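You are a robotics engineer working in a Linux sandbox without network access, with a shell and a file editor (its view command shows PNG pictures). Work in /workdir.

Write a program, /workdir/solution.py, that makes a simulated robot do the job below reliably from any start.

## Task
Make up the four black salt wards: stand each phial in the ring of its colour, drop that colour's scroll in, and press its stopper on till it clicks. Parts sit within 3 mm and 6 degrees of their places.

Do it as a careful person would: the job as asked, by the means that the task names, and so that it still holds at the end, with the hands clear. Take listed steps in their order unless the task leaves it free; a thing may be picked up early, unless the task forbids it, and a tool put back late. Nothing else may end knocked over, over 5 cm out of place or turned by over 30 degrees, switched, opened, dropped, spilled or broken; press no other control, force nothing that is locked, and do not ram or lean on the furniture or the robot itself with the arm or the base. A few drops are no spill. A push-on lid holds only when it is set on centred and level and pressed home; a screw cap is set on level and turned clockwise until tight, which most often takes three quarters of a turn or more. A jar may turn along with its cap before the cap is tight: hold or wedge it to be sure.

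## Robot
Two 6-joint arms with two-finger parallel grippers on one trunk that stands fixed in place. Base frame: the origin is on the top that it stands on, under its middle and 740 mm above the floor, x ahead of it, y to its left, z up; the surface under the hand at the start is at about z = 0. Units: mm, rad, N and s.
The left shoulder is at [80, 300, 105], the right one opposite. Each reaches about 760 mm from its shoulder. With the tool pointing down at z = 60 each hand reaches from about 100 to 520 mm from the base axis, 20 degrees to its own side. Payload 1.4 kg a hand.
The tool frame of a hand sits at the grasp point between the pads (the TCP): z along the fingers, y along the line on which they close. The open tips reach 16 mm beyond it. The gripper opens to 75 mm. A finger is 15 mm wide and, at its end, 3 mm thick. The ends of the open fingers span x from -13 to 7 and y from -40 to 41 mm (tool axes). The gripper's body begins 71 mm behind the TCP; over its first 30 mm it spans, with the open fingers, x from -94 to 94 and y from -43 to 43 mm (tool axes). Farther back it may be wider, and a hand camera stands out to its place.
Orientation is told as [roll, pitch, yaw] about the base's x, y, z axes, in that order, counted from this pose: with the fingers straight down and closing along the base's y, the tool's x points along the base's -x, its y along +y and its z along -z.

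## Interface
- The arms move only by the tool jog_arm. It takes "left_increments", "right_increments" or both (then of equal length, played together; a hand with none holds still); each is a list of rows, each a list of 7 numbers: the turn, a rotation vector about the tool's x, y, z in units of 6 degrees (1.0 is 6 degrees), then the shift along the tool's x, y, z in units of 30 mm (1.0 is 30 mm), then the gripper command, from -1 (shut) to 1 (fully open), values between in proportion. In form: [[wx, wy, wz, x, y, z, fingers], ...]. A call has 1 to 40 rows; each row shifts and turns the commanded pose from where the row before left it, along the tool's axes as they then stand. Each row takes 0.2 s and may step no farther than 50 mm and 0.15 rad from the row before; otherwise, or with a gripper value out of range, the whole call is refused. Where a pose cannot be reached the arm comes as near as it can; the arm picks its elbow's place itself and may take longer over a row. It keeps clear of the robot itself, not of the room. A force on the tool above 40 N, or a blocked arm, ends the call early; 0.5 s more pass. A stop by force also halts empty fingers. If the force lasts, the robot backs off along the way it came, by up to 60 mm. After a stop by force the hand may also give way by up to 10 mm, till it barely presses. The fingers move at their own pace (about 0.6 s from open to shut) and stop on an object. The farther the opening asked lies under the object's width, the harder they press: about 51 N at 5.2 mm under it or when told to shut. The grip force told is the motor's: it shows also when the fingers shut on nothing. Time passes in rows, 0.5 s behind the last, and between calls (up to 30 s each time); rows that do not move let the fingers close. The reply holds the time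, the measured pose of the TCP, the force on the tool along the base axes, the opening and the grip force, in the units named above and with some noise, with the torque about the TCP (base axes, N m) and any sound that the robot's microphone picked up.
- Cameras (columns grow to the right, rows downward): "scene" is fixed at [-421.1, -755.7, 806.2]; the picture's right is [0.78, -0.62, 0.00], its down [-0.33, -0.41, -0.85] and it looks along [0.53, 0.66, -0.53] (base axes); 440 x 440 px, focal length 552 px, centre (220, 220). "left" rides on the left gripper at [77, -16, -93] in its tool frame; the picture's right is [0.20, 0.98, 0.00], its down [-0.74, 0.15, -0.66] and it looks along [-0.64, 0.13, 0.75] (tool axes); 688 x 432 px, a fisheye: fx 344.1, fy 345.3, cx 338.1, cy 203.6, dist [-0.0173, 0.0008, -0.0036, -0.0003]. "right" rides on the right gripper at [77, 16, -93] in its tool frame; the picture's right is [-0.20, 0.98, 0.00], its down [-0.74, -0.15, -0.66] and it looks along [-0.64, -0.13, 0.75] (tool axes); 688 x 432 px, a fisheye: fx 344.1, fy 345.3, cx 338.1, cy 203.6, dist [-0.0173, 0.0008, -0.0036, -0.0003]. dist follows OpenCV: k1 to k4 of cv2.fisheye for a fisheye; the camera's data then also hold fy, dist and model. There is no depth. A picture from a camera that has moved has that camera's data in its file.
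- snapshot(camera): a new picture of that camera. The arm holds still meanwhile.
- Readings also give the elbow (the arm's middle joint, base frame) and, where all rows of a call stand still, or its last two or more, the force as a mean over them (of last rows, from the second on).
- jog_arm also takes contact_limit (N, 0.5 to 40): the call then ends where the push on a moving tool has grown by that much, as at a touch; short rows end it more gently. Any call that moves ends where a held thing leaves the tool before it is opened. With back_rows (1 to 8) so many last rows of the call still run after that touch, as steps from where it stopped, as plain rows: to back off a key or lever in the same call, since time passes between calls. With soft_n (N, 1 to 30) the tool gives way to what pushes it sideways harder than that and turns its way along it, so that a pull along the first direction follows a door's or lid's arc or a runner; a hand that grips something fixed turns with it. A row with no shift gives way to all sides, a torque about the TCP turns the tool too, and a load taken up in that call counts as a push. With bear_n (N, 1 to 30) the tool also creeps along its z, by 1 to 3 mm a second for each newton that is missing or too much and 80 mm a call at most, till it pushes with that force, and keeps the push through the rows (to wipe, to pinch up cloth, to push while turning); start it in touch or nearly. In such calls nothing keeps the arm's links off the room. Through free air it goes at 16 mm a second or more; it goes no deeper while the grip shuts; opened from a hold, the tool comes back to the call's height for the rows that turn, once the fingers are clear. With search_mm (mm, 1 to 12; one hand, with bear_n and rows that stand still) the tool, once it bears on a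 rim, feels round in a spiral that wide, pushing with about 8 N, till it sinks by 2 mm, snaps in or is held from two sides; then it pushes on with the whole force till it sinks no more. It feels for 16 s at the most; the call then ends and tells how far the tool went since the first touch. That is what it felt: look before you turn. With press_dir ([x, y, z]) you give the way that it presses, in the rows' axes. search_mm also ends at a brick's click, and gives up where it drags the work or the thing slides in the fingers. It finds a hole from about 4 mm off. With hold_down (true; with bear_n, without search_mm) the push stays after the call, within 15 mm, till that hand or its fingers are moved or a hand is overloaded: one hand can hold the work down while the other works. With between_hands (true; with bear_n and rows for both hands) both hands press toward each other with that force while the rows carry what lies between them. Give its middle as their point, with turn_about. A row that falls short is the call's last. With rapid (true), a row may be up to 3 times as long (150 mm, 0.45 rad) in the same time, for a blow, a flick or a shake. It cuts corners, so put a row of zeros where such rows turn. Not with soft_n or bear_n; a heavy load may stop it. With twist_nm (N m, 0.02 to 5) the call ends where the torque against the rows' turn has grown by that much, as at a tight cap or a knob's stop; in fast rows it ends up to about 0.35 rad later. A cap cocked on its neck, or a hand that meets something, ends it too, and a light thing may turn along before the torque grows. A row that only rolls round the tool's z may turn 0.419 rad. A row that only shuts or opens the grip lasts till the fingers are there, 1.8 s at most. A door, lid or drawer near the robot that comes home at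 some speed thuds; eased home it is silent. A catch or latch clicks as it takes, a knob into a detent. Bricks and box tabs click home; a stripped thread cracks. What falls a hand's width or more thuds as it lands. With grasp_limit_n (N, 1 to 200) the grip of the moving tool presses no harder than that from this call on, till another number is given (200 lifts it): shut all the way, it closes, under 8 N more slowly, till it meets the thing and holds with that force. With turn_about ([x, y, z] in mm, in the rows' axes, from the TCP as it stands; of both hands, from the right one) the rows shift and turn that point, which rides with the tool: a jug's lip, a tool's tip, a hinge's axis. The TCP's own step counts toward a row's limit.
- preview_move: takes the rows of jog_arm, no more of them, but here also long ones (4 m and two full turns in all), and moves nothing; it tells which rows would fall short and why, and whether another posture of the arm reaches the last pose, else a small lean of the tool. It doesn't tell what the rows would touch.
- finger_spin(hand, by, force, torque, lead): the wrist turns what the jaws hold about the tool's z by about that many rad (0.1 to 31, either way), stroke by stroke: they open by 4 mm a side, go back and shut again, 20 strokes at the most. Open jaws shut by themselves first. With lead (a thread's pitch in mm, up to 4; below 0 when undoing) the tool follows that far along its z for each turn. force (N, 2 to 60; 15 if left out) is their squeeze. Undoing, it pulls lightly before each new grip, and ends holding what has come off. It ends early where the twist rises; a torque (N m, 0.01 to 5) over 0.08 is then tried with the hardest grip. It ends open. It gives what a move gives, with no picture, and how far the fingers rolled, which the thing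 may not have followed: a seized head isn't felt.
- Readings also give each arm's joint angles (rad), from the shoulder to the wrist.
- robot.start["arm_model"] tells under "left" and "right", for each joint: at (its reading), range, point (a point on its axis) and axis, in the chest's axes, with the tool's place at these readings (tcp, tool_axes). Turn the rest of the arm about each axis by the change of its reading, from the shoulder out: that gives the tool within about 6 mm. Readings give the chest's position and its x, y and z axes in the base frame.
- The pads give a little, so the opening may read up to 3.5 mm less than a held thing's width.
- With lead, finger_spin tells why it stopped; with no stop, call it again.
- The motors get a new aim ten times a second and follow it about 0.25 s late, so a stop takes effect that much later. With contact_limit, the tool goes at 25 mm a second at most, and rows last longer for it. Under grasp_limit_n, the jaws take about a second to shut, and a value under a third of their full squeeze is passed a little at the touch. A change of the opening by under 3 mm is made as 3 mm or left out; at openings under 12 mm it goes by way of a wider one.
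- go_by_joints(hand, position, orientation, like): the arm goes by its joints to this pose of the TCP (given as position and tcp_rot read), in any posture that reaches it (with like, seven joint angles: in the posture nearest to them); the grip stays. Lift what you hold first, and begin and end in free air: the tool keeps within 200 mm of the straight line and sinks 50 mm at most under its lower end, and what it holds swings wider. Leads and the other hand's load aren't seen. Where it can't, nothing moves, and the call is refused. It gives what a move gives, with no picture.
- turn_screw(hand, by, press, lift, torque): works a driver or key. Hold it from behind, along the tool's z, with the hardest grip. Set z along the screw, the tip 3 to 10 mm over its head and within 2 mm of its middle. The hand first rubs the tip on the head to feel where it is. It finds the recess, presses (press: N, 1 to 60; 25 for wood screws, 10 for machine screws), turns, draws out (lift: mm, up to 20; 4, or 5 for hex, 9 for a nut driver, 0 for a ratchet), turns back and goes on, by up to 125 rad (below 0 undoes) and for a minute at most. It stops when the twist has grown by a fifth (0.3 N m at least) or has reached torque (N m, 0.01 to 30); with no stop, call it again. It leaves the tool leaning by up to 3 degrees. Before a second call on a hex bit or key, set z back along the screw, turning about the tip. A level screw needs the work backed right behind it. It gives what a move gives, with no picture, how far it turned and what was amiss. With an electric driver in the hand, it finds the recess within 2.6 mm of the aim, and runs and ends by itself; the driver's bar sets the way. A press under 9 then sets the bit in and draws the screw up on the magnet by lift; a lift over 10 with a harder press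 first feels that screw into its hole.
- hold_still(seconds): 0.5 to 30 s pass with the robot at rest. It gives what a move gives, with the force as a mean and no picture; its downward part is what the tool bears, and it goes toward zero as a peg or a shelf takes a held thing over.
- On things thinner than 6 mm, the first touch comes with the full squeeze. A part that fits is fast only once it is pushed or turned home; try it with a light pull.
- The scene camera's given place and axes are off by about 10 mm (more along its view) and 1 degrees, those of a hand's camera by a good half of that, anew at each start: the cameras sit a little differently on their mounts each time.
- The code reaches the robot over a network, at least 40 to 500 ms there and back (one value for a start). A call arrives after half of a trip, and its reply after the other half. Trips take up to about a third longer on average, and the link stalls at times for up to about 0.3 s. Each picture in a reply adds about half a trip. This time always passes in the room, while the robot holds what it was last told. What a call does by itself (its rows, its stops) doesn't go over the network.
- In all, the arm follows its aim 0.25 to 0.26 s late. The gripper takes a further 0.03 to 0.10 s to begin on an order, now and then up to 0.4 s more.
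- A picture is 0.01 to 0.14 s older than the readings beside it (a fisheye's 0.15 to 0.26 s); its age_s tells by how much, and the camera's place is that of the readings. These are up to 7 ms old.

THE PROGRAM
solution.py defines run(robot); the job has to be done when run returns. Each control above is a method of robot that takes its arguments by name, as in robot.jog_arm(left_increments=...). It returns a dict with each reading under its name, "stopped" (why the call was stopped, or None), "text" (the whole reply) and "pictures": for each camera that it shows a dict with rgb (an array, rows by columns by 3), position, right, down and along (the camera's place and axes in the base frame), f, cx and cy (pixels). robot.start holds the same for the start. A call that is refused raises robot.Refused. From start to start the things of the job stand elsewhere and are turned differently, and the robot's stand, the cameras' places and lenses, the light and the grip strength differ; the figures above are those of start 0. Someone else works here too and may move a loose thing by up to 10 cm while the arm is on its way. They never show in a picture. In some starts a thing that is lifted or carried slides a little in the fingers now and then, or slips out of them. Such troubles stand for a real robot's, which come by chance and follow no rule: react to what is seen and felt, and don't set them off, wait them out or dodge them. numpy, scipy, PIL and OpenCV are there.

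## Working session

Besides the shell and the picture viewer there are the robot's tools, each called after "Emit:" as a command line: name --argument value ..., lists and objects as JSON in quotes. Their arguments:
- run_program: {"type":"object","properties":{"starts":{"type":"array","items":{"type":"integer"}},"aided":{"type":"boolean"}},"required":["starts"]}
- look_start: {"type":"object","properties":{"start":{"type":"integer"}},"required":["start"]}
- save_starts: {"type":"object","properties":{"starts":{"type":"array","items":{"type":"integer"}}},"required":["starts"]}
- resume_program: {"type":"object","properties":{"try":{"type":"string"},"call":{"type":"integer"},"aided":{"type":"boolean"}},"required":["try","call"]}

Start 0 reads:
t: 0.0
left_position: [397.8, 295.7, 109.1]
left_tcp_rot: [-0.007, 0.012, 0.0]
left_contact_force: [0.0, 0.4, 0.7]
left_ft_torque: [0.0, 0.0, 0.0]
left_gripper_width: 75.1
left_grip_force: 0.1
left_joint angles: [0.009, 0.442, 0.0, 1.349, 1.363, 1.564, 0.009]
left_elbow: [193.1, 299.0, 343.9]
right_position: [397.9, -295.1, 128.0]
right_tcp_rot: [0.007, 0.002, 0.0]
right_contact_force: [-0.1, 0.0, -0.2]
right_ft_torque: [-0.05, 0.03, 0.01]
right_gripper_width: 75.1
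right_grip_force: 0.1
right_joint angles: [0.009, 0.435, 0.0, 1.283, 1.426, 1.564, 0.01]
right_elbow: [190.9, -298.8, 344.0]
chest position: [-0.1, -0.0, 104.9]
chest axes: [[1.0, 0.0, 0.0], [0.0, 1.0, 0.0], [0.0, 0.0, 1.0]]
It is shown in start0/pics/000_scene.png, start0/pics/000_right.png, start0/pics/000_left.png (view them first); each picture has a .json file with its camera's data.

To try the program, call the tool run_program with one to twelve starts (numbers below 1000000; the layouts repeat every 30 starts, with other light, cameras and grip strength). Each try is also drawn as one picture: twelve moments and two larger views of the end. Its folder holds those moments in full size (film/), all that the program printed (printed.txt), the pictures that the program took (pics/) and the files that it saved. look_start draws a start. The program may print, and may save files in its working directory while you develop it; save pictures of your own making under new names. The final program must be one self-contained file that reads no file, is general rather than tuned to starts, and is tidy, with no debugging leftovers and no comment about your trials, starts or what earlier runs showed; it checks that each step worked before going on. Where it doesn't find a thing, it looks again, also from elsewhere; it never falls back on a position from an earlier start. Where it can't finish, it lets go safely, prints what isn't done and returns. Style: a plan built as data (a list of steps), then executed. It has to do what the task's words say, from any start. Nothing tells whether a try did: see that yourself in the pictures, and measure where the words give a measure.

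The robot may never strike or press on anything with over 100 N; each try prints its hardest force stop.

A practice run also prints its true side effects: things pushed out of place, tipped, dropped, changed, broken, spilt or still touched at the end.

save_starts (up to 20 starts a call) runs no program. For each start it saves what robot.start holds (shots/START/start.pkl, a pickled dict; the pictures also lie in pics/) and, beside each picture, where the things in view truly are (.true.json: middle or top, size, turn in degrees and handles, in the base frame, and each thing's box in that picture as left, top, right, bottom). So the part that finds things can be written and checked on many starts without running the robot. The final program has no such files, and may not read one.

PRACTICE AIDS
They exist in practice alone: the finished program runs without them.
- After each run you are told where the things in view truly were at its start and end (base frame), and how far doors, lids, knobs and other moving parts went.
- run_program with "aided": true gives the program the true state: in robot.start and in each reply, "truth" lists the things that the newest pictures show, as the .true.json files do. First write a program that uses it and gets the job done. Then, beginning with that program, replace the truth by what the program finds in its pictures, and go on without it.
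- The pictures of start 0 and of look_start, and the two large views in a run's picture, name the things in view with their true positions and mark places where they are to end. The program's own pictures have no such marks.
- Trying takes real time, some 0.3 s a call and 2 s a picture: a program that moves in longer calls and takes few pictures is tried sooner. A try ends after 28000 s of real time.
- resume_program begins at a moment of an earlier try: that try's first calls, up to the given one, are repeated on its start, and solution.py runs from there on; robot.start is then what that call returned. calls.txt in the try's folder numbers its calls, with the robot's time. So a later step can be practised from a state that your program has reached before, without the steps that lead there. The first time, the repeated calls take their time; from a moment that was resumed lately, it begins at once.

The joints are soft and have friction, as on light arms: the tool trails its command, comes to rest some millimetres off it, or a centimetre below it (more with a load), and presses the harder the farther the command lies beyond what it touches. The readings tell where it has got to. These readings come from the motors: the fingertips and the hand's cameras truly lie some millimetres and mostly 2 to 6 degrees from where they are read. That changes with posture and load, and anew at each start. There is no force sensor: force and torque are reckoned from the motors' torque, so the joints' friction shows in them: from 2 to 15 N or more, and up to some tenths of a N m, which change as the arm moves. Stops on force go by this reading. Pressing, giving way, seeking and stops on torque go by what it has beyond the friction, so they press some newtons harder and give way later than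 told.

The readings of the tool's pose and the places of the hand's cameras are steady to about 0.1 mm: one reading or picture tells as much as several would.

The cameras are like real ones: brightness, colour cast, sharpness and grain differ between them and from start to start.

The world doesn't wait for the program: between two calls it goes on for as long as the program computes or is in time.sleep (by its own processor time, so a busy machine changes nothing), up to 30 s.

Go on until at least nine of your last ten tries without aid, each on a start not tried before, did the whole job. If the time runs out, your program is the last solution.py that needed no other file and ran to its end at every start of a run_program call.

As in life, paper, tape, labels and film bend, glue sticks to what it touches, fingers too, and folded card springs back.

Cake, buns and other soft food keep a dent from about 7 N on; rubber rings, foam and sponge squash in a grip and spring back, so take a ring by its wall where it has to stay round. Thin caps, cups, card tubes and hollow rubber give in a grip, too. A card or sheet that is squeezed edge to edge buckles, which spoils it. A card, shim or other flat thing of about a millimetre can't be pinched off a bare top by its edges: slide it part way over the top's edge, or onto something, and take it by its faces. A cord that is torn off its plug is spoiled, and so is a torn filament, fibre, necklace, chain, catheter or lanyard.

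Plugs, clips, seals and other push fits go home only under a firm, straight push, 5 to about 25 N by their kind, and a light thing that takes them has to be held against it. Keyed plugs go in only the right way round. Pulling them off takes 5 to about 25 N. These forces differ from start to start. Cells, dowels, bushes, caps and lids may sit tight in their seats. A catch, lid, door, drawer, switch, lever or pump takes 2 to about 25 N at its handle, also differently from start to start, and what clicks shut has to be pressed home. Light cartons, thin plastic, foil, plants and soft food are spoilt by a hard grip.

```bash
cd /workdir && ls -laR . | head -60 && cat start0/pics/*.json; nproc; free -g; python3 -V; python3 -c "import cv2,scipy,numpy;print(cv2.__version__,scipy.__version__,numpy.__version__)"
```

```text
.:
total 16
drwxr-xr-x  4 agent agent 4096 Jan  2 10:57 .
drwxr-xr-x 22 root  root  4096 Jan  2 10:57 ..
drwxr-xr-x  2 agent agent 4096 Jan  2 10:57 pics
drwxr-xr-x  3 agent agent 4096 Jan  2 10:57 start0

./pics:
total 8
drwxr-xr-x 2 agent agent 4096 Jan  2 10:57 .
drwxr-xr-x 4 agent agent 4096 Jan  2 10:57 ..

./start0:
total 12
drwxr-xr-x 3 agent agent 4096 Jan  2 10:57 .
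drwxr-xr-x 4 agent agent 4096 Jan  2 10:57 ..
drwxr-xr-x 2 agent agent 4096 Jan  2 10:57 pics

./start0/pics:
total 1144
drwxr-xr-x 2 agent agent   4096 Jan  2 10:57 .
drwxr-xr-x 3 agent agent   4096 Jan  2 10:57 ..
-rw-r--r-- 1 agent agent    272 Jan  1  1970 000_left.json
-rw-r--r-- 1 agent agent 438687 Jan  1  1970 000_left.png
-rw-r--r-- 1 agent agent    274 Jan  1  1970 000_right.json
-rw-r--r-- 1 agent agent 400562 Jan  1  1970 000_right.png
-rw-r--r-- 1 agent agent    197 Jan  1  1970 000_scene.json
-rw-r--r-- 1 agent agent 306776 Jan  1  1970 000_scene.png
{"position": [321.4, 280.6, 204.0], "right": [-0.2041, 0.979, -0.0021], "down": [0.7475, 0.1572, 0.6453], "along": [0.6321, 0.1302, -0.7639], "f": 344.1, "cx": 338.1, "cy": 203.6, "fy": 345.3, "dist": [-0.0173, 0.0008, -0.0036, -0.0003], "model": "fisheye", "age_s": 0.16}{"position": [320.8, -281.2, 221.2], "right": [0.2032, 0.9791, 0.0076], "down": [0.7407, -0.1589, 0.6527], "along": [0.6404, -0.127, -0.7575], "f": 344.1, "cx": 338.1, "cy": 203.6, "fy": 345.3, "dist": [-0.0173, 0.0008, -0.0036, -0.0003], "model": "fisheye", "age_s": 0.233}{"position": [-421.1, -755.7, 806.2], "right": [0.7823, -0.6229, 0.0], "down": [-0.3291, -0.4133, -0.8491], "along": [0.5289, 0.6642, -0.5283], "f": 551.9, "cx": 220.0, "cy": 220.0, "age_s": 0.054}2
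               total        used        free      shared  buff/cache   available
Mem:               3           0           3           0           0           3
Swap:              0           0           0
Python 3.13.15
4.12.0 1.16.1 2.3.5
```

View /workdir/start0/pics/000_scene.png

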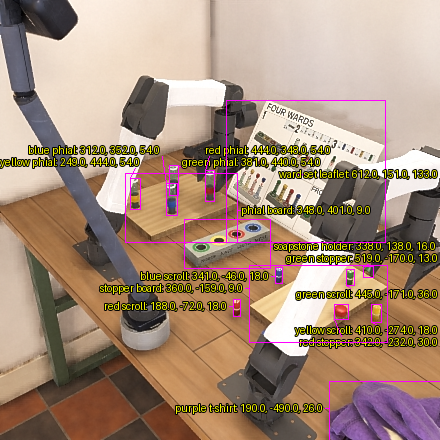

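View /workdir/start0/pics/000_left.png

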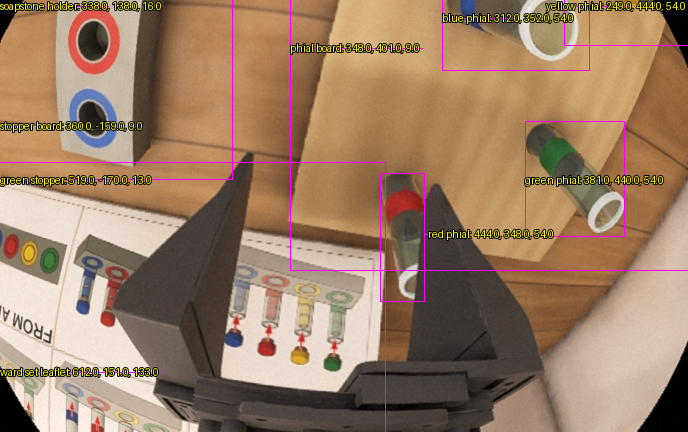

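View /workdir/start0/pics/000_right.png

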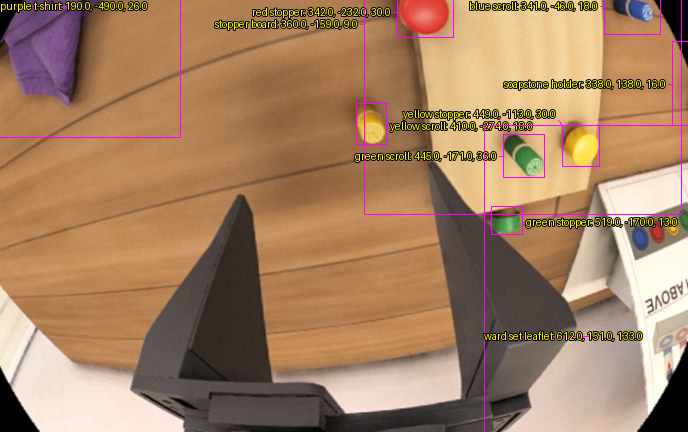

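Emit:
save_starts --starts '[0,1,2,3,4,5,6,7,8,9,10,11,12,13,14,15,16,17,18,19]'

```text
shots/0: start.pkl, pics/000_scene.true.json, pics/000_right.true.json, pics/000_left.true.json
shots/1: start.pkl, pics/000_scene.true.json, pics/000_right.true.json, pics/000_left.true.json
shots/2: start.pkl, pics/000_scene.true.json, pics/000_right.true.json, pics/000_left.true.json
shots/3: start.pkl, pics/000_scene.true.json, pics/000_right.true.json, pics/000_left.true.json
shots/4: start.pkl, pics/000_scene.true.json, pics/000_right.true.json, pics/000_left.true.json
shots/5: start.pkl, pics/000_scene.true.json, pics/000_right.true.json, pics/000_left.true.json
shots/6: start.pkl, pics/000_scene.true.json, pics/000_right.true.json, pics/000_left.true.json
shots/7: start.pkl, pics/000_scene.true.json, pics/000_right.true.json, pics/000_left.true.json
shots/8: start.pkl, pics/000_scene.true.json, pics/000_right.true.json, pics/000_left.true.json
shots/9: start.pkl, pics/000_scene.true.json, pics/000_right.true.json, pics/000_left.true.json
shots/10: start.pkl, pics/000_scene.true.json, pics/000_right.true.json, pics/000_left.true.json
shots/11: start.pkl, pics/000_scene.true.json, pics/000_right.true.json, pics/000_left.true.json
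shots/12: start.pkl, pics/000_scene.true.json, pics/000_right.true.json, pics/000_left.true.json
shots/13: start.pkl, pics/000_scene.true.json, pics/000_right.true.json, pics/000_left.true.json
shots/14: start.pkl, pics/000_scene.true.json, pics/000_right.true.json, pics/000_left.true.json
shots/15: start.pkl, pics/000_scene.true.json, pics/000_right.true.json, pics/000_left.true.json
shots/16: start.pkl, pics/000_scene.true.json, pics/000_right.true.json, pics/000_left.true.json
shots/17: start.pkl, pics/000_scene.true.json, pics/000_right.true.json, pics/000_left.true.json
shots/18: start.pkl, pics/000_scene.true.json, pics/000_right.true.json, pics/000_left.true.json
shots/19: start.pkl, pics/000_scene.true.json, pics/000_right.true.json, pics/000_left.true.json
```

Emit:
look_start --start 1

```text
t: 0.0
left_position: [396.4, 295.7, 115.4]
left_tcp_rot: [-0.007, 0.016, 0.0]
left_contact_force: [0.1, 0.7, -0.9]
left_ft_torque: [0.03, -0.02, -0.01]
left_gripper_width: 74.9
left_grip_force: 0.0
left_joint angles: [0.009, 0.44, 0.0, 1.326, 1.391, 1.564, 0.009]
left_elbow: [192.0, 299.0, 343.9]
right_position: [397.3, -295.8, 120.0]
right_tcp_rot: [0.007, 0.028, 0.014]
right_contact_force: [-0.1, -0.6, 0.3]
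right_ft_torque: [0.02, -0.01, -0.01]
right_gripper_width: 74.9
right_grip_force: 0.0
right_joint angles: [0.009, 0.457, 0.0, 1.286, 1.428, 1.564, -0.003]
right_elbow: [196.0, -299.0, 341.9]
chest position: [-0.1, -0.0, 104.9]
chest axes: [[1.0, 0.0, 0.0], [0.0, 1.0, 0.0], [0.0, 0.0, 1.0]]
pictures: runs/002_start1/pics/000_scene.png, runs/002_start1/pics/000_right.png, runs/002_start1/pics/000_left.png
```

Emit:
save_starts --starts '[20,21,22,23,24,25,26,27,28,29,30,31,32,33,34,35,36,37,38,39]'

```text
shots/20: start.pkl, pics/000_scene.true.json, pics/000_right.true.json, pics/000_left.true.json
shots/21: start.pkl, pics/000_scene.true.json, pics/000_right.true.json, pics/000_left.true.json
shots/22: start.pkl, pics/000_scene.true.json, pics/000_right.true.json, pics/000_left.true.json
shots/23: start.pkl, pics/000_scene.true.json, pics/000_right.true.json, pics/000_left.true.json
shots/24: start.pkl, pics/000_scene.true.json, pics/000_right.true.json, pics/000_left.true.json
shots/25: start.pkl, pics/000_scene.true.json, pics/000_right.true.json, pics/000_left.true.json
shots/26: start.pkl, pics/000_scene.true.json, pics/000_right.true.json, pics/000_left.true.json
shots/27: start.pkl, pics/000_scene.true.json, pics/000_right.true.json, pics/000_left.true.json
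shots/28: start.pkl, pics/000_scene.true.json, pics/000_right.true.json, pics/000_left.true.json
shots/29: start.pkl, pics/000_scene.true.json, pics/000_right.true.json, pics/000_left.true.json
shots/30: start.pkl, pics/000_scene.true.json, pics/000_right.true.json, pics/000_left.true.json
shots/31: start.pkl, pics/000_scene.true.json, pics/000_right.true.json, pics/000_left.true.json
shots/32: start.pkl, pics/000_scene.true.json, pics/000_right.true.json, pics/000_left.true.json
shots/33: start.pkl, pics/000_scene.true.json, pics/000_right.true.json, pics/000_left.true.json
shots/34: start.pkl, pics/000_scene.true.json, pics/000_right.true.json, pics/000_left.true.json
shots/35: start.pkl, pics/000_scene.true.json, pics/000_right.true.json, pics/000_left.true.json
shots/36: start.pkl, pics/000_scene.true.json, pics/000_right.true.json, pics/000_left.true.json
shots/37: start.pkl, pics/000_scene.true.json, pics/000_right.true.json, pics/000_left.true.json
shots/38: start.pkl, pics/000_scene.true.json, pics/000_right.true.json, pics/000_left.true.json
shots/39: start.pkl, pics/000_scene.true.json, pics/000_right.true.json, pics/000_left.true.json
```

```bash
cd /workdir && ls shots/0 shots/0/pics && cat shots/0/pics/000_scene.true.json && python3 -c "
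import pickle,pprint
s=pickle.load(open('shots/0/start.pkl','rb'))
for k,v in s.items():
    if k=='pictures':
        for c,p in v.items():
            print(c,{a:(b if a!='rgb' else b.shape) for a,b in p.items()})
    else: print(k,':',repr(v))
"
```

```text
shots/0:
pics
start.pkl

shots/0/pics:
000_left.json
000_left.png
000_left.true.json
000_right.json
000_right.png
000_right.true.json
000_scene.json
000_scene.png
000_scene.true.json
{"time_s": 0.0, "things": [{"name": "soapstone holder", "centre": [338.0, 138.0, 16.0], "size": [224.0, 68.0, 32.0], "yaw": -5.0, "tilt": 0, "foot_top_z": [0.0, 32.0], "box": [184, 219, 270, 268]}, {"name": "green phial", "centre": [381.0, 440.0, 54.0], "size": [25.0, 25.0, 100.0], "yaw": -92.0, "tilt": 0, "foot_top_z": [4.0, 104.0], "box": [169, 165, 178, 195]}, {"name": "green scroll", "centre": [445.0, -171.0, 36.0], "size": [16.0, 16.0, 36.0], "yaw": 102.0, "tilt": 0, "foot_top_z": [18.0, 54.0], "box": [346, 269, 354, 285]}, {"name": "yellow phial", "centre": [249.0, 444.0, 54.0], "size": [25.0, 25.0, 100.0], "yaw": -92.0, "tilt": 0, "foot_top_z": [4.0, 104.0], "box": [130, 178, 140, 209]}, {"name": "yellow scroll", "centre": [410.0, -274.0, 18.0], "size": [16.0, 16.0, 36.0], "yaw": 116.0, "tilt": 0, "foot_top_z": [0.0, 36.0], "box": [371, 304, 381, 322]}, {"name": "red phial", "centre": [444.0, 348.0, 54.0], "size": [25.0, 25.0, 100.0], "yaw": -92.0, "tilt": 0, "foot_top_z": [4.0, 104.0], "box": [205, 170, 214, 201]}, {"name": "red scroll", "centre": [188.0, -72.0, 18.0], "size": [16.0, 16.0, 36.0], "yaw": 101.0, "tilt": 0, "foot_top_z": [0.0, 36.0], "box": [233, 299, 240, 316]}, {"name": "blue phial", "centre": [312.0, 352.0, 54.0], "size": [25.0, 25.0, 100.0], "yaw": -92.0, "tilt": 0, "foot_top_z": [4.0, 104.0], "box": [166, 183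, 177, 215]}, {"name": "blue scroll", "centre": [341.0, -46.0, 18.0], "size": [16.0, 16.0, 36.0], "yaw": -17.0, "tilt": 0, "foot_top_z": [0.0, 36.0], "box": [275, 267, 282, 283]}, {"name": "green stopper", "centre": [519.0, -170.0, 13.0], "size": [27.0, 27.0, 23.0], "yaw": -74.0, "tilt": 64, "foot_top_z": [-9.0, 35.0], "box": [363, 266, 373, 277]}, {"name": "yellow stopper", "centre": [449.0, -113.0, 30.0], "size": [27.0, 27.0, 23.0], "yaw": 59.0, "tilt": 0, "foot_top_z": [18.0, 41.0]}, {"name": "red stopper", "centre": [342.0, -232.0, 30.0], "size": [27.0, 27.0, 23.0], "yaw": -147.0, "tilt": 0, "foot_top_z": [18.0, 41.0], "box": [334, 304, 348, 319]}, {"name": "phial board", "centre": [348.0, 401.0, 9.0], "size": [240.0, 290.0, 18.0], "yaw": -92.0, "tilt": 0, "foot_top_z": [0.0, 18.0], "box": [125, 173, 237, 242]}, {"name": "stopper board", "centre": [360.0, -159.0, 9.0], "size": [150.0, 290.0, 18.0], "yaw": -90.0, "tilt": 0, "foot_top_z": [0.0, 18.0], "box": [249, 265, 387, 342]}, {"name": "ward set leaflet", "centre": [612.0, 151.0, 133.0], "size": [420.0, 193.0, 265.0], "yaw": -91.0, "tilt": 0, "foot_top_z": [0.0, 265.0], "box": [226, 100, 385, 242]}, {"name": "purple t-shirt", "centre": [190.0, -490.0, 26.0], "corners": [[99.0, -440.0, 10.0], [164.0, -606.0, 20.0], [331.0, -504.0, 6.0], [143.0, -381.0, 7.0]], "top_z": 82.0, "own_corners": [[102.0, -443.0, 2.0], [218.0, -561.0, 2.0], [237.0, -539.0, 16.0], [168.0, -416.0, 1.0]], "lies_open": 0.2, "neck": [297.0, -554.0, 8.0], "box": [329, 381, 440, 440]}]}stopped : None
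text : 't: 0.0\nleft_position: [397.8, 295.7, 109.1]\nleft_tcp_rot: [-0.007, 0.012, 0.0]\nleft_contact_force: [0.0, 0.4, 0.7]\nleft_ft_torque: [0.0, 0.0, 0.0]\nleft_gripper_width: 75.1\nleft_grip_force: 0.1\nleft_joint angles: [0.009, 0.442, 0.0, 1.349, 1.363, 1.564, 0.009]\nleft_elbow: [193.1, 299.0, 343.9]\nright_position: [397.9, -295.1, 128.0]\nright_tcp_rot: [0.007, 0.002, 0.0]\nright_contact_force: [-0.1, 0.0, -0.2]\nright_ft_torque: [-0.05, 0.03, 0.01]\nright_gripper_width: 75.1\nright_grip_force: 0.1\nright_joint angles: [0.009, 0.435, 0.0, 1.283, 1.426, 1.564, 0.01]\nright_elbow: [190.9, -298.8, 344.0]\nchest position: [-0.1, -0.0, 104.9]\nchest axes: [[1.0, 0.0, 0.0], [0.0, 1.0, 0.0], [0.0, 0.0, 1.0]]'
t : 0.0
left_position : [397.8, 295.7, 109.1]
left_tcp_rot : [-0.007, 0.012, 0.0]
left_contact_force : [0.0, 0.4, 0.7]
left_ft_torque : [0.0, 0.0, 0.0]
left_gripper_width : 75.1
left_grip_force : 0.1
left_joint angles : [0.009, 0.442, 0.0, 1.349, 1.363, 1.564, 0.009]
left_elbow : [193.1, 299.0, 343.9]
right_position : [397.9, -295.1, 128.0]
right_tcp_rot : [0.007, 0.002, 0.0]
right_contact_force : [-0.1, 0.0, -0.2]
right_ft_torque : [-0.05, 0.03, 0.01]
right_gripper_width : 75.1
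right_grip_force : 0.1
right_joint angles : [0.009, 0.435, 0.0, 1.283, 1.426, 1.564, 0.01]
right_elbow : [190.9, -298.8, 344.0]
chest position : [-0.1, -0.0, 104.9]
chest axes : [[1.0, 0.0, 0.0], [0.0, 1.0, 0.0], [0.0, 0.0, 1.0]]
scene {'position': array([-421.1, -755.7,  806.2]), 'right': array([ 0.7823, -0.6229,  0.    ]), 'down': array([-0.3291, -0.4133, -0.8491]), 'along': array([ 0.5289,  0.6642, -0.5283]), 'f': 551.9, 'cx': 220.0, 'cy': 220.0, 'age_s': 0.054, 'rgb': (440, 440, 3)}
right {'position': array([ 320.8, -281.2,  221.2]), 'right': array([0.2032, 0.9791, 0.0076]), 'down': array([ 0.7407, -0.1589,  0.6527]), 'along': array([ 0.6404, -0.127 , -0.7575]), 'f': 344.1, 'cx': 338.1, 'cy': 203.6, 'fy': 345.3, 'dist': array([-0.0173,  0.0008, -0.0036, -0.0003]), 'model': 'fisheye', 'age_s': 0.233, 'rgb': (432, 688, 3)}
left {'position': array([321.4, 280.6, 204. ]), 'right': array([-0.2041,  0.979 , -0.0021]), 'down': array([0.7475, 0.1572, 0.6453]), 'along': array([ 0.6321,  0.1302, -0.7639]), 'f': 344.1, 'cx': 338.1, 'cy': 203.6, 'fy': 345.3, 'dist': array([-0.0173,  0.0008, -0.0036, -0.0003]), 'model': 'fisheye', 'age_s': 0.16, 'rgb': (432, 688, 3)}
arm_model : {'left': {'at': [0.00838, 0.44122, 0.0, 1.34949, 1.36345, 1.56434, 0.0089], 'range': [[-2.58309, 3.01942], [-1.53589, 2.05949], [0.0, 0.0], [0.03491, 3.05433], [-1.53589, 1.53589], [0.03491, 3.10669], [-2.05949, 2.05949]], 'point': [[60.0, 300.0, -40.9], [80.0, 299.8, 0.0], [80.0, 299.8, 0.0], [192.7, 298.9, 238.8], [444.9, 296.7, 243.9], [483.5, 296.4, 169.4], [443.5, 296.5, 134.6]], 'axis': [[0.0, 0.0, -1.0], [0.0084, 1.0, 0.0], [0.0, 0.0, 0.0], [0.0084, 1.0, 0.0], [0.0084, 1.0, 0.0], [0.9999, -0.0084, -0.0126], [0.0127, 0.0063, 0.9999]], 'slides': [False, False, False, False, False, False, False], 'tcp':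 [397.9, 295.7, 4.1], 'tool_axes': [[-0.9999, -0.0005, 0.0127], [-0.0006, 1.0, -0.0063], [-0.0127, -0.0063, -0.9999]]}, 'right': {'at': [0.00925, 0.43476, 0.0, 1.28212, 1.42646, 1.56312, 0.00995], 'range': [[-2.58309, 3.01942], [-1.53589, 2.05949], [0.0, 0.0], [0.03491, 3.05433], [-1.53589, 1.53589], [0.03491, 3.10669], [-2.05949, 2.05949]], 'point': [[60.0, -300.0, -40.9], [80.0, -299.8, 0.0], [80.0, -299.8, 0.0], [191.2, -298.8, 239.5], [442.3, -296.4, 263.2], [481.7, -296.1, 189.1], [442.1, -296.2, 153.9]], 'axis': [[0.0, 0.0, 1.0], [-0.0093, 1.0, 0.0], [0.0, 0.0, 0.0], [-0.0093, 1.0, 0.0], [-0.0093, 1.0, 0.0], [-1.0, -0.0093, 0.0018], [-0.0019, 0.0076, -1.0]], 'slides': [False, False, False, False, False, False, False], 'tcp': [397.9, -295.1, 23.0], 'tool_axes': [[-1.0, 0.0007, 0.0019], [0.0007, 1.0, 0.0076], [-0.0019, 0.0076, -1.0]]}}
```

```bash
cd /workdir && mkdir -p tools v && cat > tools/truth.py <<'E'
import json,glob
def truth(s):
    d={}
    for c in ('scene','left','right'):
        for t in json.load(open(f'/workdir/shots/{s}/pics/000_{c}.true.json'))['things']:
            d.setdefault(t['name'],t)
    return d
if __name__=='__main__':
  for s in range(32):
    d=truth(s)
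    print('---',s)
    for n in sorted(d,key=lambda n:n.split()[::-1]):
        t=d[n]
        print('  ',n,t['centre'],t.get('size'),t.get('yaw'),t.get('tilt'), {k:v for k,v in t.items() if k not in('name','centre','size','yaw','tilt','box','foot_top_z','corners','own_corners','neck','lies_open')} or '')
E
python3 tools/truth.py | head -150
python3 -c "
from PIL import Image
for k in range(2):
  im=Image.new('RGB',(440*4,440*4))
  for i in range(16):
    im.paste(Image.open(f'shots/{k*16+i}/pics/000_scene.png'),(440*(i%4),440*(i//4)))
  im.save(f'v/scenes{k}.png')
"
```

```text
--- 0
   phial board [348.0, 401.0, 9.0] [240.0, 290.0, 18.0] -92.0 0 
   stopper board [360.0, -159.0, 9.0] [150.0, 290.0, 18.0] -90.0 0 
   soapstone holder [338.0, 138.0, 16.0] [224.0, 68.0, 32.0] -5.0 0 
   ward set leaflet [612.0, 151.0, 133.0] [420.0, 193.0, 265.0] -91.0 0 
   blue phial [312.0, 352.0, 54.0] [25.0, 25.0, 100.0] -92.0 0 
   green phial [381.0, 440.0, 54.0] [25.0, 25.0, 100.0] -92.0 0 
   red phial [444.0, 348.0, 54.0] [25.0, 25.0, 100.0] -92.0 0 
   yellow phial [249.0, 444.0, 54.0] [25.0, 25.0, 100.0] -92.0 0 
   blue scroll [341.0, -46.0, 18.0] [16.0, 16.0, 36.0] -17.0 0 
   green scroll [445.0, -171.0, 36.0] [16.0, 16.0, 36.0] 102.0 0 
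   red scroll [188.0, -72.0, 18.0] [16.0, 16.0, 36.0] 101.0 0 
   yellow scroll [410.0, -274.0, 18.0] [16.0, 16.0, 36.0] 116.0 0 
   green stopper [519.0, -170.0, 13.0] [27.0, 27.0, 23.0] -74.0 64 
   red stopper [342.0, -232.0, 30.0] [27.0, 27.0, 23.0] -147.0 0 
   yellow stopper [449.0, -113.0, 30.0] [27.0, 27.0, 23.0] 59.0 0 
   purple t-shirt [190.0, -490.0, 26.0] None None None {'top_z': 82.0}
--- 1
   phial board [307.0, 349.0, 9.0] [240.0, 290.0, 18.0] -92.0 0 
   stopper board [417.0, -253.0, 9.0] [150.0, 290.0, 18.0] -98.0 0 
   soapstone holder [251.0, 66.0, 16.0] [224.0, 68.0, 32.0] 32.0 0 
   ward set leaflet [580.0, 86.0, 133.0] [420.0, 193.0, 265.0] -90.0 0 
   blue phial [272.0, 300.0, 54.0] [25.0, 25.0, 100.0] -92.0 0 
   green phial [340.0, 388.0, 54.0] [25.0, 25.0, 100.0] -92.0 0 
   red phial [403.0, 296.0, 54.0] [25.0, 25.0, 100.0] -92.0 0 
   yellow phial [208.0, 392.0, 54.0] [25.0, 25.0, 100.0] -92.0 0 
   blue scroll [443.0, -201.0, 36.0] [16.0, 16.0, 36.0] 53.0 0 
   green scroll [443.0, -305.0, 36.0] [16.0, 16.0, 36.0] 2.0 0 
   red scroll [290.0, -149.0, 18.0] [16.0, 16.0, 36.0] 136.0 0 
   yellow scroll [413.0, -353.0, 8.0] [16.0, 16.0, 36.0] 172.0 90 
   blue stopper [297.0, -235.0, 30.0] [27.0, 27.0, 23.0] -43.0 0 
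   green stopper [510.0, -147.0, 12.0] [27.0, 27.0, 23.0] -119.0 180 
   red stopper [534.0, -255.0, 30.0] [27.0, 27.0, 23.0] 28.0 0 
   yellow stopper [486.0, -352.0, 12.0] [27.0, 27.0, 23.0] -48.0 0 
--- 2
   phial board [352.0, 408.0, 9.0] [240.0, 290.0, 18.0] -92.0 0 
   stopper board [360.0, -159.0, 9.0] [150.0, 290.0, 18.0] -90.0 0 
   soapstone holder [299.0, 128.0, 16.0] [224.0, 68.0, 32.0] 38.0 0 
   ward set leaflet [627.0, 145.0, 133.0] [420.0, 193.0, 265.0] -89.0 0 
   blue phial [316.0, 359.0, 54.0] [25.0, 25.0, 100.0] -92.0 0 
   green phial [385.0, 447.0, 54.0] [25.0, 25.0, 100.0] -92.0 0 
   red phial [448.0, 355.0, 54.0] [25.0, 25.0, 100.0] -92.0 0 
   yellow phial [253.0, 451.0, 54.0] [25.0, 25.0, 100.0] -92.0 0 
   blue scroll [491.0, -148.0, 36.0] [16.0, 16.0, 36.0] 122.0 0 
   green scroll [329.0, -289.0, 18.0] [16.0, 16.0, 36.0] 8.0 0 
   red scroll [191.0, -80.0, 18.0] [16.0, 16.0, 36.0] 116.0 0 
   yellow scroll [446.0, -195.0, 36.0] [16.0, 16.0, 36.0] 25.0 0 
   blue stopper [247.0, -165.0, 30.0] [27.0, 27.0, 23.0] -54.0 0 
   green stopper [405.0, -54.0, 12.0] [27.0, 27.0, 23.0] -106.0 0 
   red stopper [342.0, -69.0, 12.0] [27.0, 27.0, 23.0] -136.0 0 
   yellow stopper [472.0, -61.0, 12.0] [27.0, 27.0, 23.0] 109.0 0 
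--- 3
   phial board [360.0, 391.0, 9.0] [240.0, 290.0, 18.0] -90.0 0 
   stopper board [360.0, -159.0, 9.0] [150.0, 290.0, 18.0] -90.0 0 
   soapstone holder [368.0, 29.0, 16.0] [224.0, 68.0, 32.0] -2.0 0 
   ward set leaflet [617.0, 116.0, 133.0] [420.0, 193.0, 265.0] -90.0 0 
   blue phial [326.0, 341.0, 54.0] [25.0, 25.0, 100.0] -90.0 0 
   green phial [392.0, 431.0, 54.0] [25.0, 25.0, 100.0] -90.0 0 
   red phial [458.0, 341.0, 54.0] [25.0, 25.0, 100.0] -90.0 0 
   yellow phial [260.0, 431.0, 54.0] [25.0, 25.0, 100.0] -90.0 0 
   blue scroll [307.0, -132.0, 36.0] [16.0, 16.0, 36.0] -76.0 0 
   green scroll [337.0, -164.0, 36.0] [16.0, 16.0, 36.0] 81.0 0 
   red scroll [226.0, -74.0, 18.0] [16.0, 16.0, 36.0] 86.0 0 
   yellow scroll [296.0, -67.0, 18.0] [16.0, 16.0, 36.0] -18.0 0 
   blue stopper [302.0, -224.0, 30.0] [27.0, 27.0, 23.0] 25.0 0 
   green stopper [456.0, -249.0, 12.0] [27.0, 27.0, 23.0] 2.0 0 
   red stopper [359.0, -284.0, 12.0] [27.0, 27.0, 23.0] -49.0 0 
   yellow stopper [448.0, -98.0, 30.0] [27.0, 27.0, 23.0] -48.0 0 
--- 4
   phial board [351.0, 412.0, 9.0] [240.0, 290.0, 18.0] -86.0 0 
   stopper board [335.0, -160.0, 9.0] [150.0, 290.0, 18.0] -95.0 0 
   soapstone holder [345.0, 122.0, 16.0] [224.0, 68.0, 32.0] -60.0 0 
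   blue phial [321.0, 360.0, 54.0] [25.0, 25.0, 100.0] -86.0 0 
   green phial [380.0, 455.0, 54.0] [25.0, 25.0, 100.0] -86.0 0 
   red phial [453.0, 370.0, 54.0] [25.0, 25.0, 100.0] -86.0 0 
   yellow phial [248.0, 444.0, 54.0] [25.0, 25.0, 100.0] -86.0 0 
   blue scroll [393.0, -263.0, 8.0] [16.0, 16.0, 36.0] -5.0 90 
   green scroll [413.0, -192.0, 36.0] [16.0, 16.0, 36.0] 116.0 0 
   red scroll [288.0, -30.0, 18.0] [16.0, 16.0, 36.0] 119.0 0 
   yellow scroll [485.0, -196.0, 18.0] [16.0, 16.0, 36.0] -26.0 0 
   blue stopper [221.0, -167.0, 30.0] [27.0, 27.0, 23.0] 77.0 0 
   green stopper [349.0, -215.0, 30.0] [27.0, 27.0, 23.0] -16.0 0 
   red stopper [455.0, -287.0, 12.0] [27.0, 27.0, 23.0] -54.0 0 
   yellow stopper [505.0, -142.0, 13.0] [27.0, 27.0, 23.0] 84.0 90 
   purple t-shirt [190.0, -490.0, 26.0] None None None {'top_z': 82.0}
--- 5
   phial board [345.0, 430.0, 9.0] [240.0, 290.0, 18.0] -84.0 0 
   stopper board [334.0, -146.0, 9.0] [150.0, 290.0, 18.0] -94.0 0 
   soapstone holder [360.0, 72.0, 16.0] [224.0, 68.0, 32.0] 50.0 0 
   ward set leaflet [616.0, 40.0, 133.0] [420.0, 193.0, 265.0] -91.0 0 
   blue phial [317.0, 377.0, 54.0] [25.0, 25.0, 100.0] -84.0 0 
   green phial [373.0, 473.0, 54.0] [25.0, 25.0, 100.0] -84.0 0 
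   red phial [448.0, 391.0, 54.0] [25.0, 25.0, 100.0] -84.0 0 
   yellow phial [242.0, 459.0, 54.0] [25.0, 25.0, 100.0] -84.0 0 
   blue scroll [399.0, -192.0, 36.0] [16.0, 16.0, 36.0] -84.0 0 
   green scroll [418.0, -275.0, 18.0] [16.0, 16.0, 36.0] -179.0 0 
   yellow scroll [341.0, -141.0, 36.0] [16.0, 16.0, 36.0] 77.0 0 
   blue stopper [270.0, -201.0, 30.0] [27.0, 27.0, 23.0] -99.0 0 
   green stopper [509.0, -124.0, 16.0] [27.0, 27.0, 23.0] -101.0 131 
   red stopper [477.0, -271.0, 12.0] [27.0, 27.0, 23.0] -54.0 0 
   yellow stopper [345.0, -268.0, 12.0] [27.0, 27.0, 23.0] -112.0 0 
   purple t-shirt [190.0, -490.0, 26.0] None None None {'top_z': 82.0}
--- 6
   phial board [357.0, 191.0, 9.0] [240.0, 290.0, 18.0] -91.0 0 
   stopper board [360.0, -359.0, 9.0] [150.0, 290.0, 18.0] -90.0 0 
   soapstone holder [349.0, -98.0, 16.0] [224.0, 68.0, 32.0] 25.0 0 
   ward set leaflet [632.0, -74.0, 133.0] [420.0, 193.0, 265.0] -90.0 0 
   blue phial [322.0, 142.0, 54.0] [25.0, 25.0, 100.0] -91.0 0 
   green phial [390.0, 230.0, 54.0] [25.0, 25.0, 100.0] -91.0 0 
   red phial [454.0, 139.0, 54.0] [25.0, 25.0, 100.0] -91.0 0 
   yellow phial [258.0, 233.0, 54.0] [25.0, 25.0, 100.0] -91.0 0 
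   blue scroll [353.0, -463.0, 18.0] [16.0, 16.0, 36.0] -155.0 0 
   green scroll [479.0, -489.0, 18.0] [16.0, 16.0, 36.0] -83.0 0 
   red scroll [157.0, -235.0, 18.0] [16.0, 16.0, 36.0] 93.0 0 
   yellow scroll [467.0, -250.0, 18.0] [16.0, 16.0, 36.0] 52.0 0 
   blue stopper [211.0, -482.0, 12.0] [27.0, 27.0, 23.0] 9.0 0 
   green stopper [317.0, -245.0, 12.0] [27.0, 27.0, 23.0] 150.0 0 
   red stopper [387.0, -338.0, 30.0] [27.0, 27.0, 23.0] 93.0 0 
   yellow stopper [423.0, -260.0, 12.0] [27.0, 27.0, 23.0] 78.0 0 
--- 7
   phial board [360.0, 391.0, 9.0] [240.0, 290.0, 18.0] -90.0 0 
   stopper board [349.0, -157.0, 9.0] [150.0, 290.0, 18.0] -90.0 0 
   soapstone holder [327.0, 102.0, 16.0] [224.0, 68.0, 32.0] -37.0 0 
   blue phial [326.0, 341.0, 54.0] [25.0, 25.0, 100.0] -90.0 0 
   green phial [392.0, 431.0, 54.0] [25.0, 25.0, 100.0] -90.0 0 
   red phial [458.0, 341.0, 54.0] [25.0, 25.0, 100.0] -90.0 0 
   yellow phial [260.0, 431.0, 54.0] [25.0, 25.0, 100.0] -90.0 0 
   blue scroll [304.0, -151.0, 36.0] [16.0, 16.0, 36.0] -147.0 0 
   green scroll [376.0, -105.0, 36.0] [16.0, 16.0, 36.0] -10.0 0 
   red scroll [195.0, -57.0, 8.0] [16.0, 16.0, 36.0] 22.0 90 
   yellow scroll [333.0, -53.0, 18.0] [16.0, 16.0, 36.0] 135.0 0 
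   blue stopper [157.0, -177.0, 12.0] [27.0, 27.0, 23.0] -46.0 0 
   green stopper [428.0, -127.0, 30.0] [27.0, 27.0, 23.0] -108.0 0 
   red stopper [373.0, -202.0, 30.0] [27.0, 27.0, 23.0] 127.0 0 
   yellow stopper [464.0, -263.0, 12.0] [27.0, 27.0, 23.0] -43.0 0 
   purple t-shirt [190.0, -490.0, 26.0] None None None {'top_z': 82.0}
--- 8
   phial board [348.0, 398.0, 9.0] [240.0, 290.0, 18.0] -87.0 0 
   stopper board [360.0, -159.0, 9.0] [150.0, 290.0, 18.0] -90.0 0 
   soapstone holder [438.0, 117.0, 16.0] [224.0, 68.0, 32.0] -77.0 0 
   blue phial [317.0, 346.0, 54.0] [25.0, 25.0, 100.0] -87.0 0 
   green phial [378.0, 439.0, 54.0] [25.0, 25.0, 100.0] -87.0 0 
   red phial [449.0, 353.0, 54.0] [25.0, 25.0, 100.0] -87.0 0 
   yellow phial [246.0, 432.0, 54.0] [25.0, 25.0, 100.0] -87.0 0 
   blue scroll [320.0, -43.0, 18.0] [16.0, 16.0, 36.0] -95.0 0 
   green scroll [439.0, -133.0, 36.0] [16.0, 16.0, 36.0] 63.0 0 
   red scroll [291.0, -100.0, 36.0] [16.0, 16.0, 36.0] -133.0 0 
   yellow scroll [495.0, -245.0, 18.0] [16.0, 16.0, 36.0] 159.0 0 
   blue stopper [177.0, -201.0, 12.0] [27.0, 27.0, 23.0] -109.0 0 
   green stopper [419.0, -264.0, 12.0] [27.0, 27.0, 23.0] -173.0 0 Traceback (most recent call last):
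  File "/workdir/tools/truth.py", line 14, in <module>
    print('  ',n,t['centre'],t.get('size'),t.get('yaw'),t.get('tilt'), {k:v for k,v in t.items() if k not in('name','centre','size','yaw','tilt','box','foot_top_z','corners','own_corners','neck','lies_open')} or '')
    ~~~~~^^^^^^^^^^^^^^^^^^^^^^^^^^^^^^^^^^^^^^^^^^^^^^^^^^^^^^^^^^^^^^^^^^^^^^^^^^^^^^^^^^^^^^^^^^^^^^^^^^^^^^^^^^^^^^^^^^^^^^^^^^^^^^^^^^^^^^^^^^^^^^^^^^^^^^^^^^^^^^^^^^^^^^^^^^^^^^^^^^^^^^^^^^^^^^^^^^^^^^^^^^^^^^
BrokenPipeError: [Errno 32] Broken pipe
```

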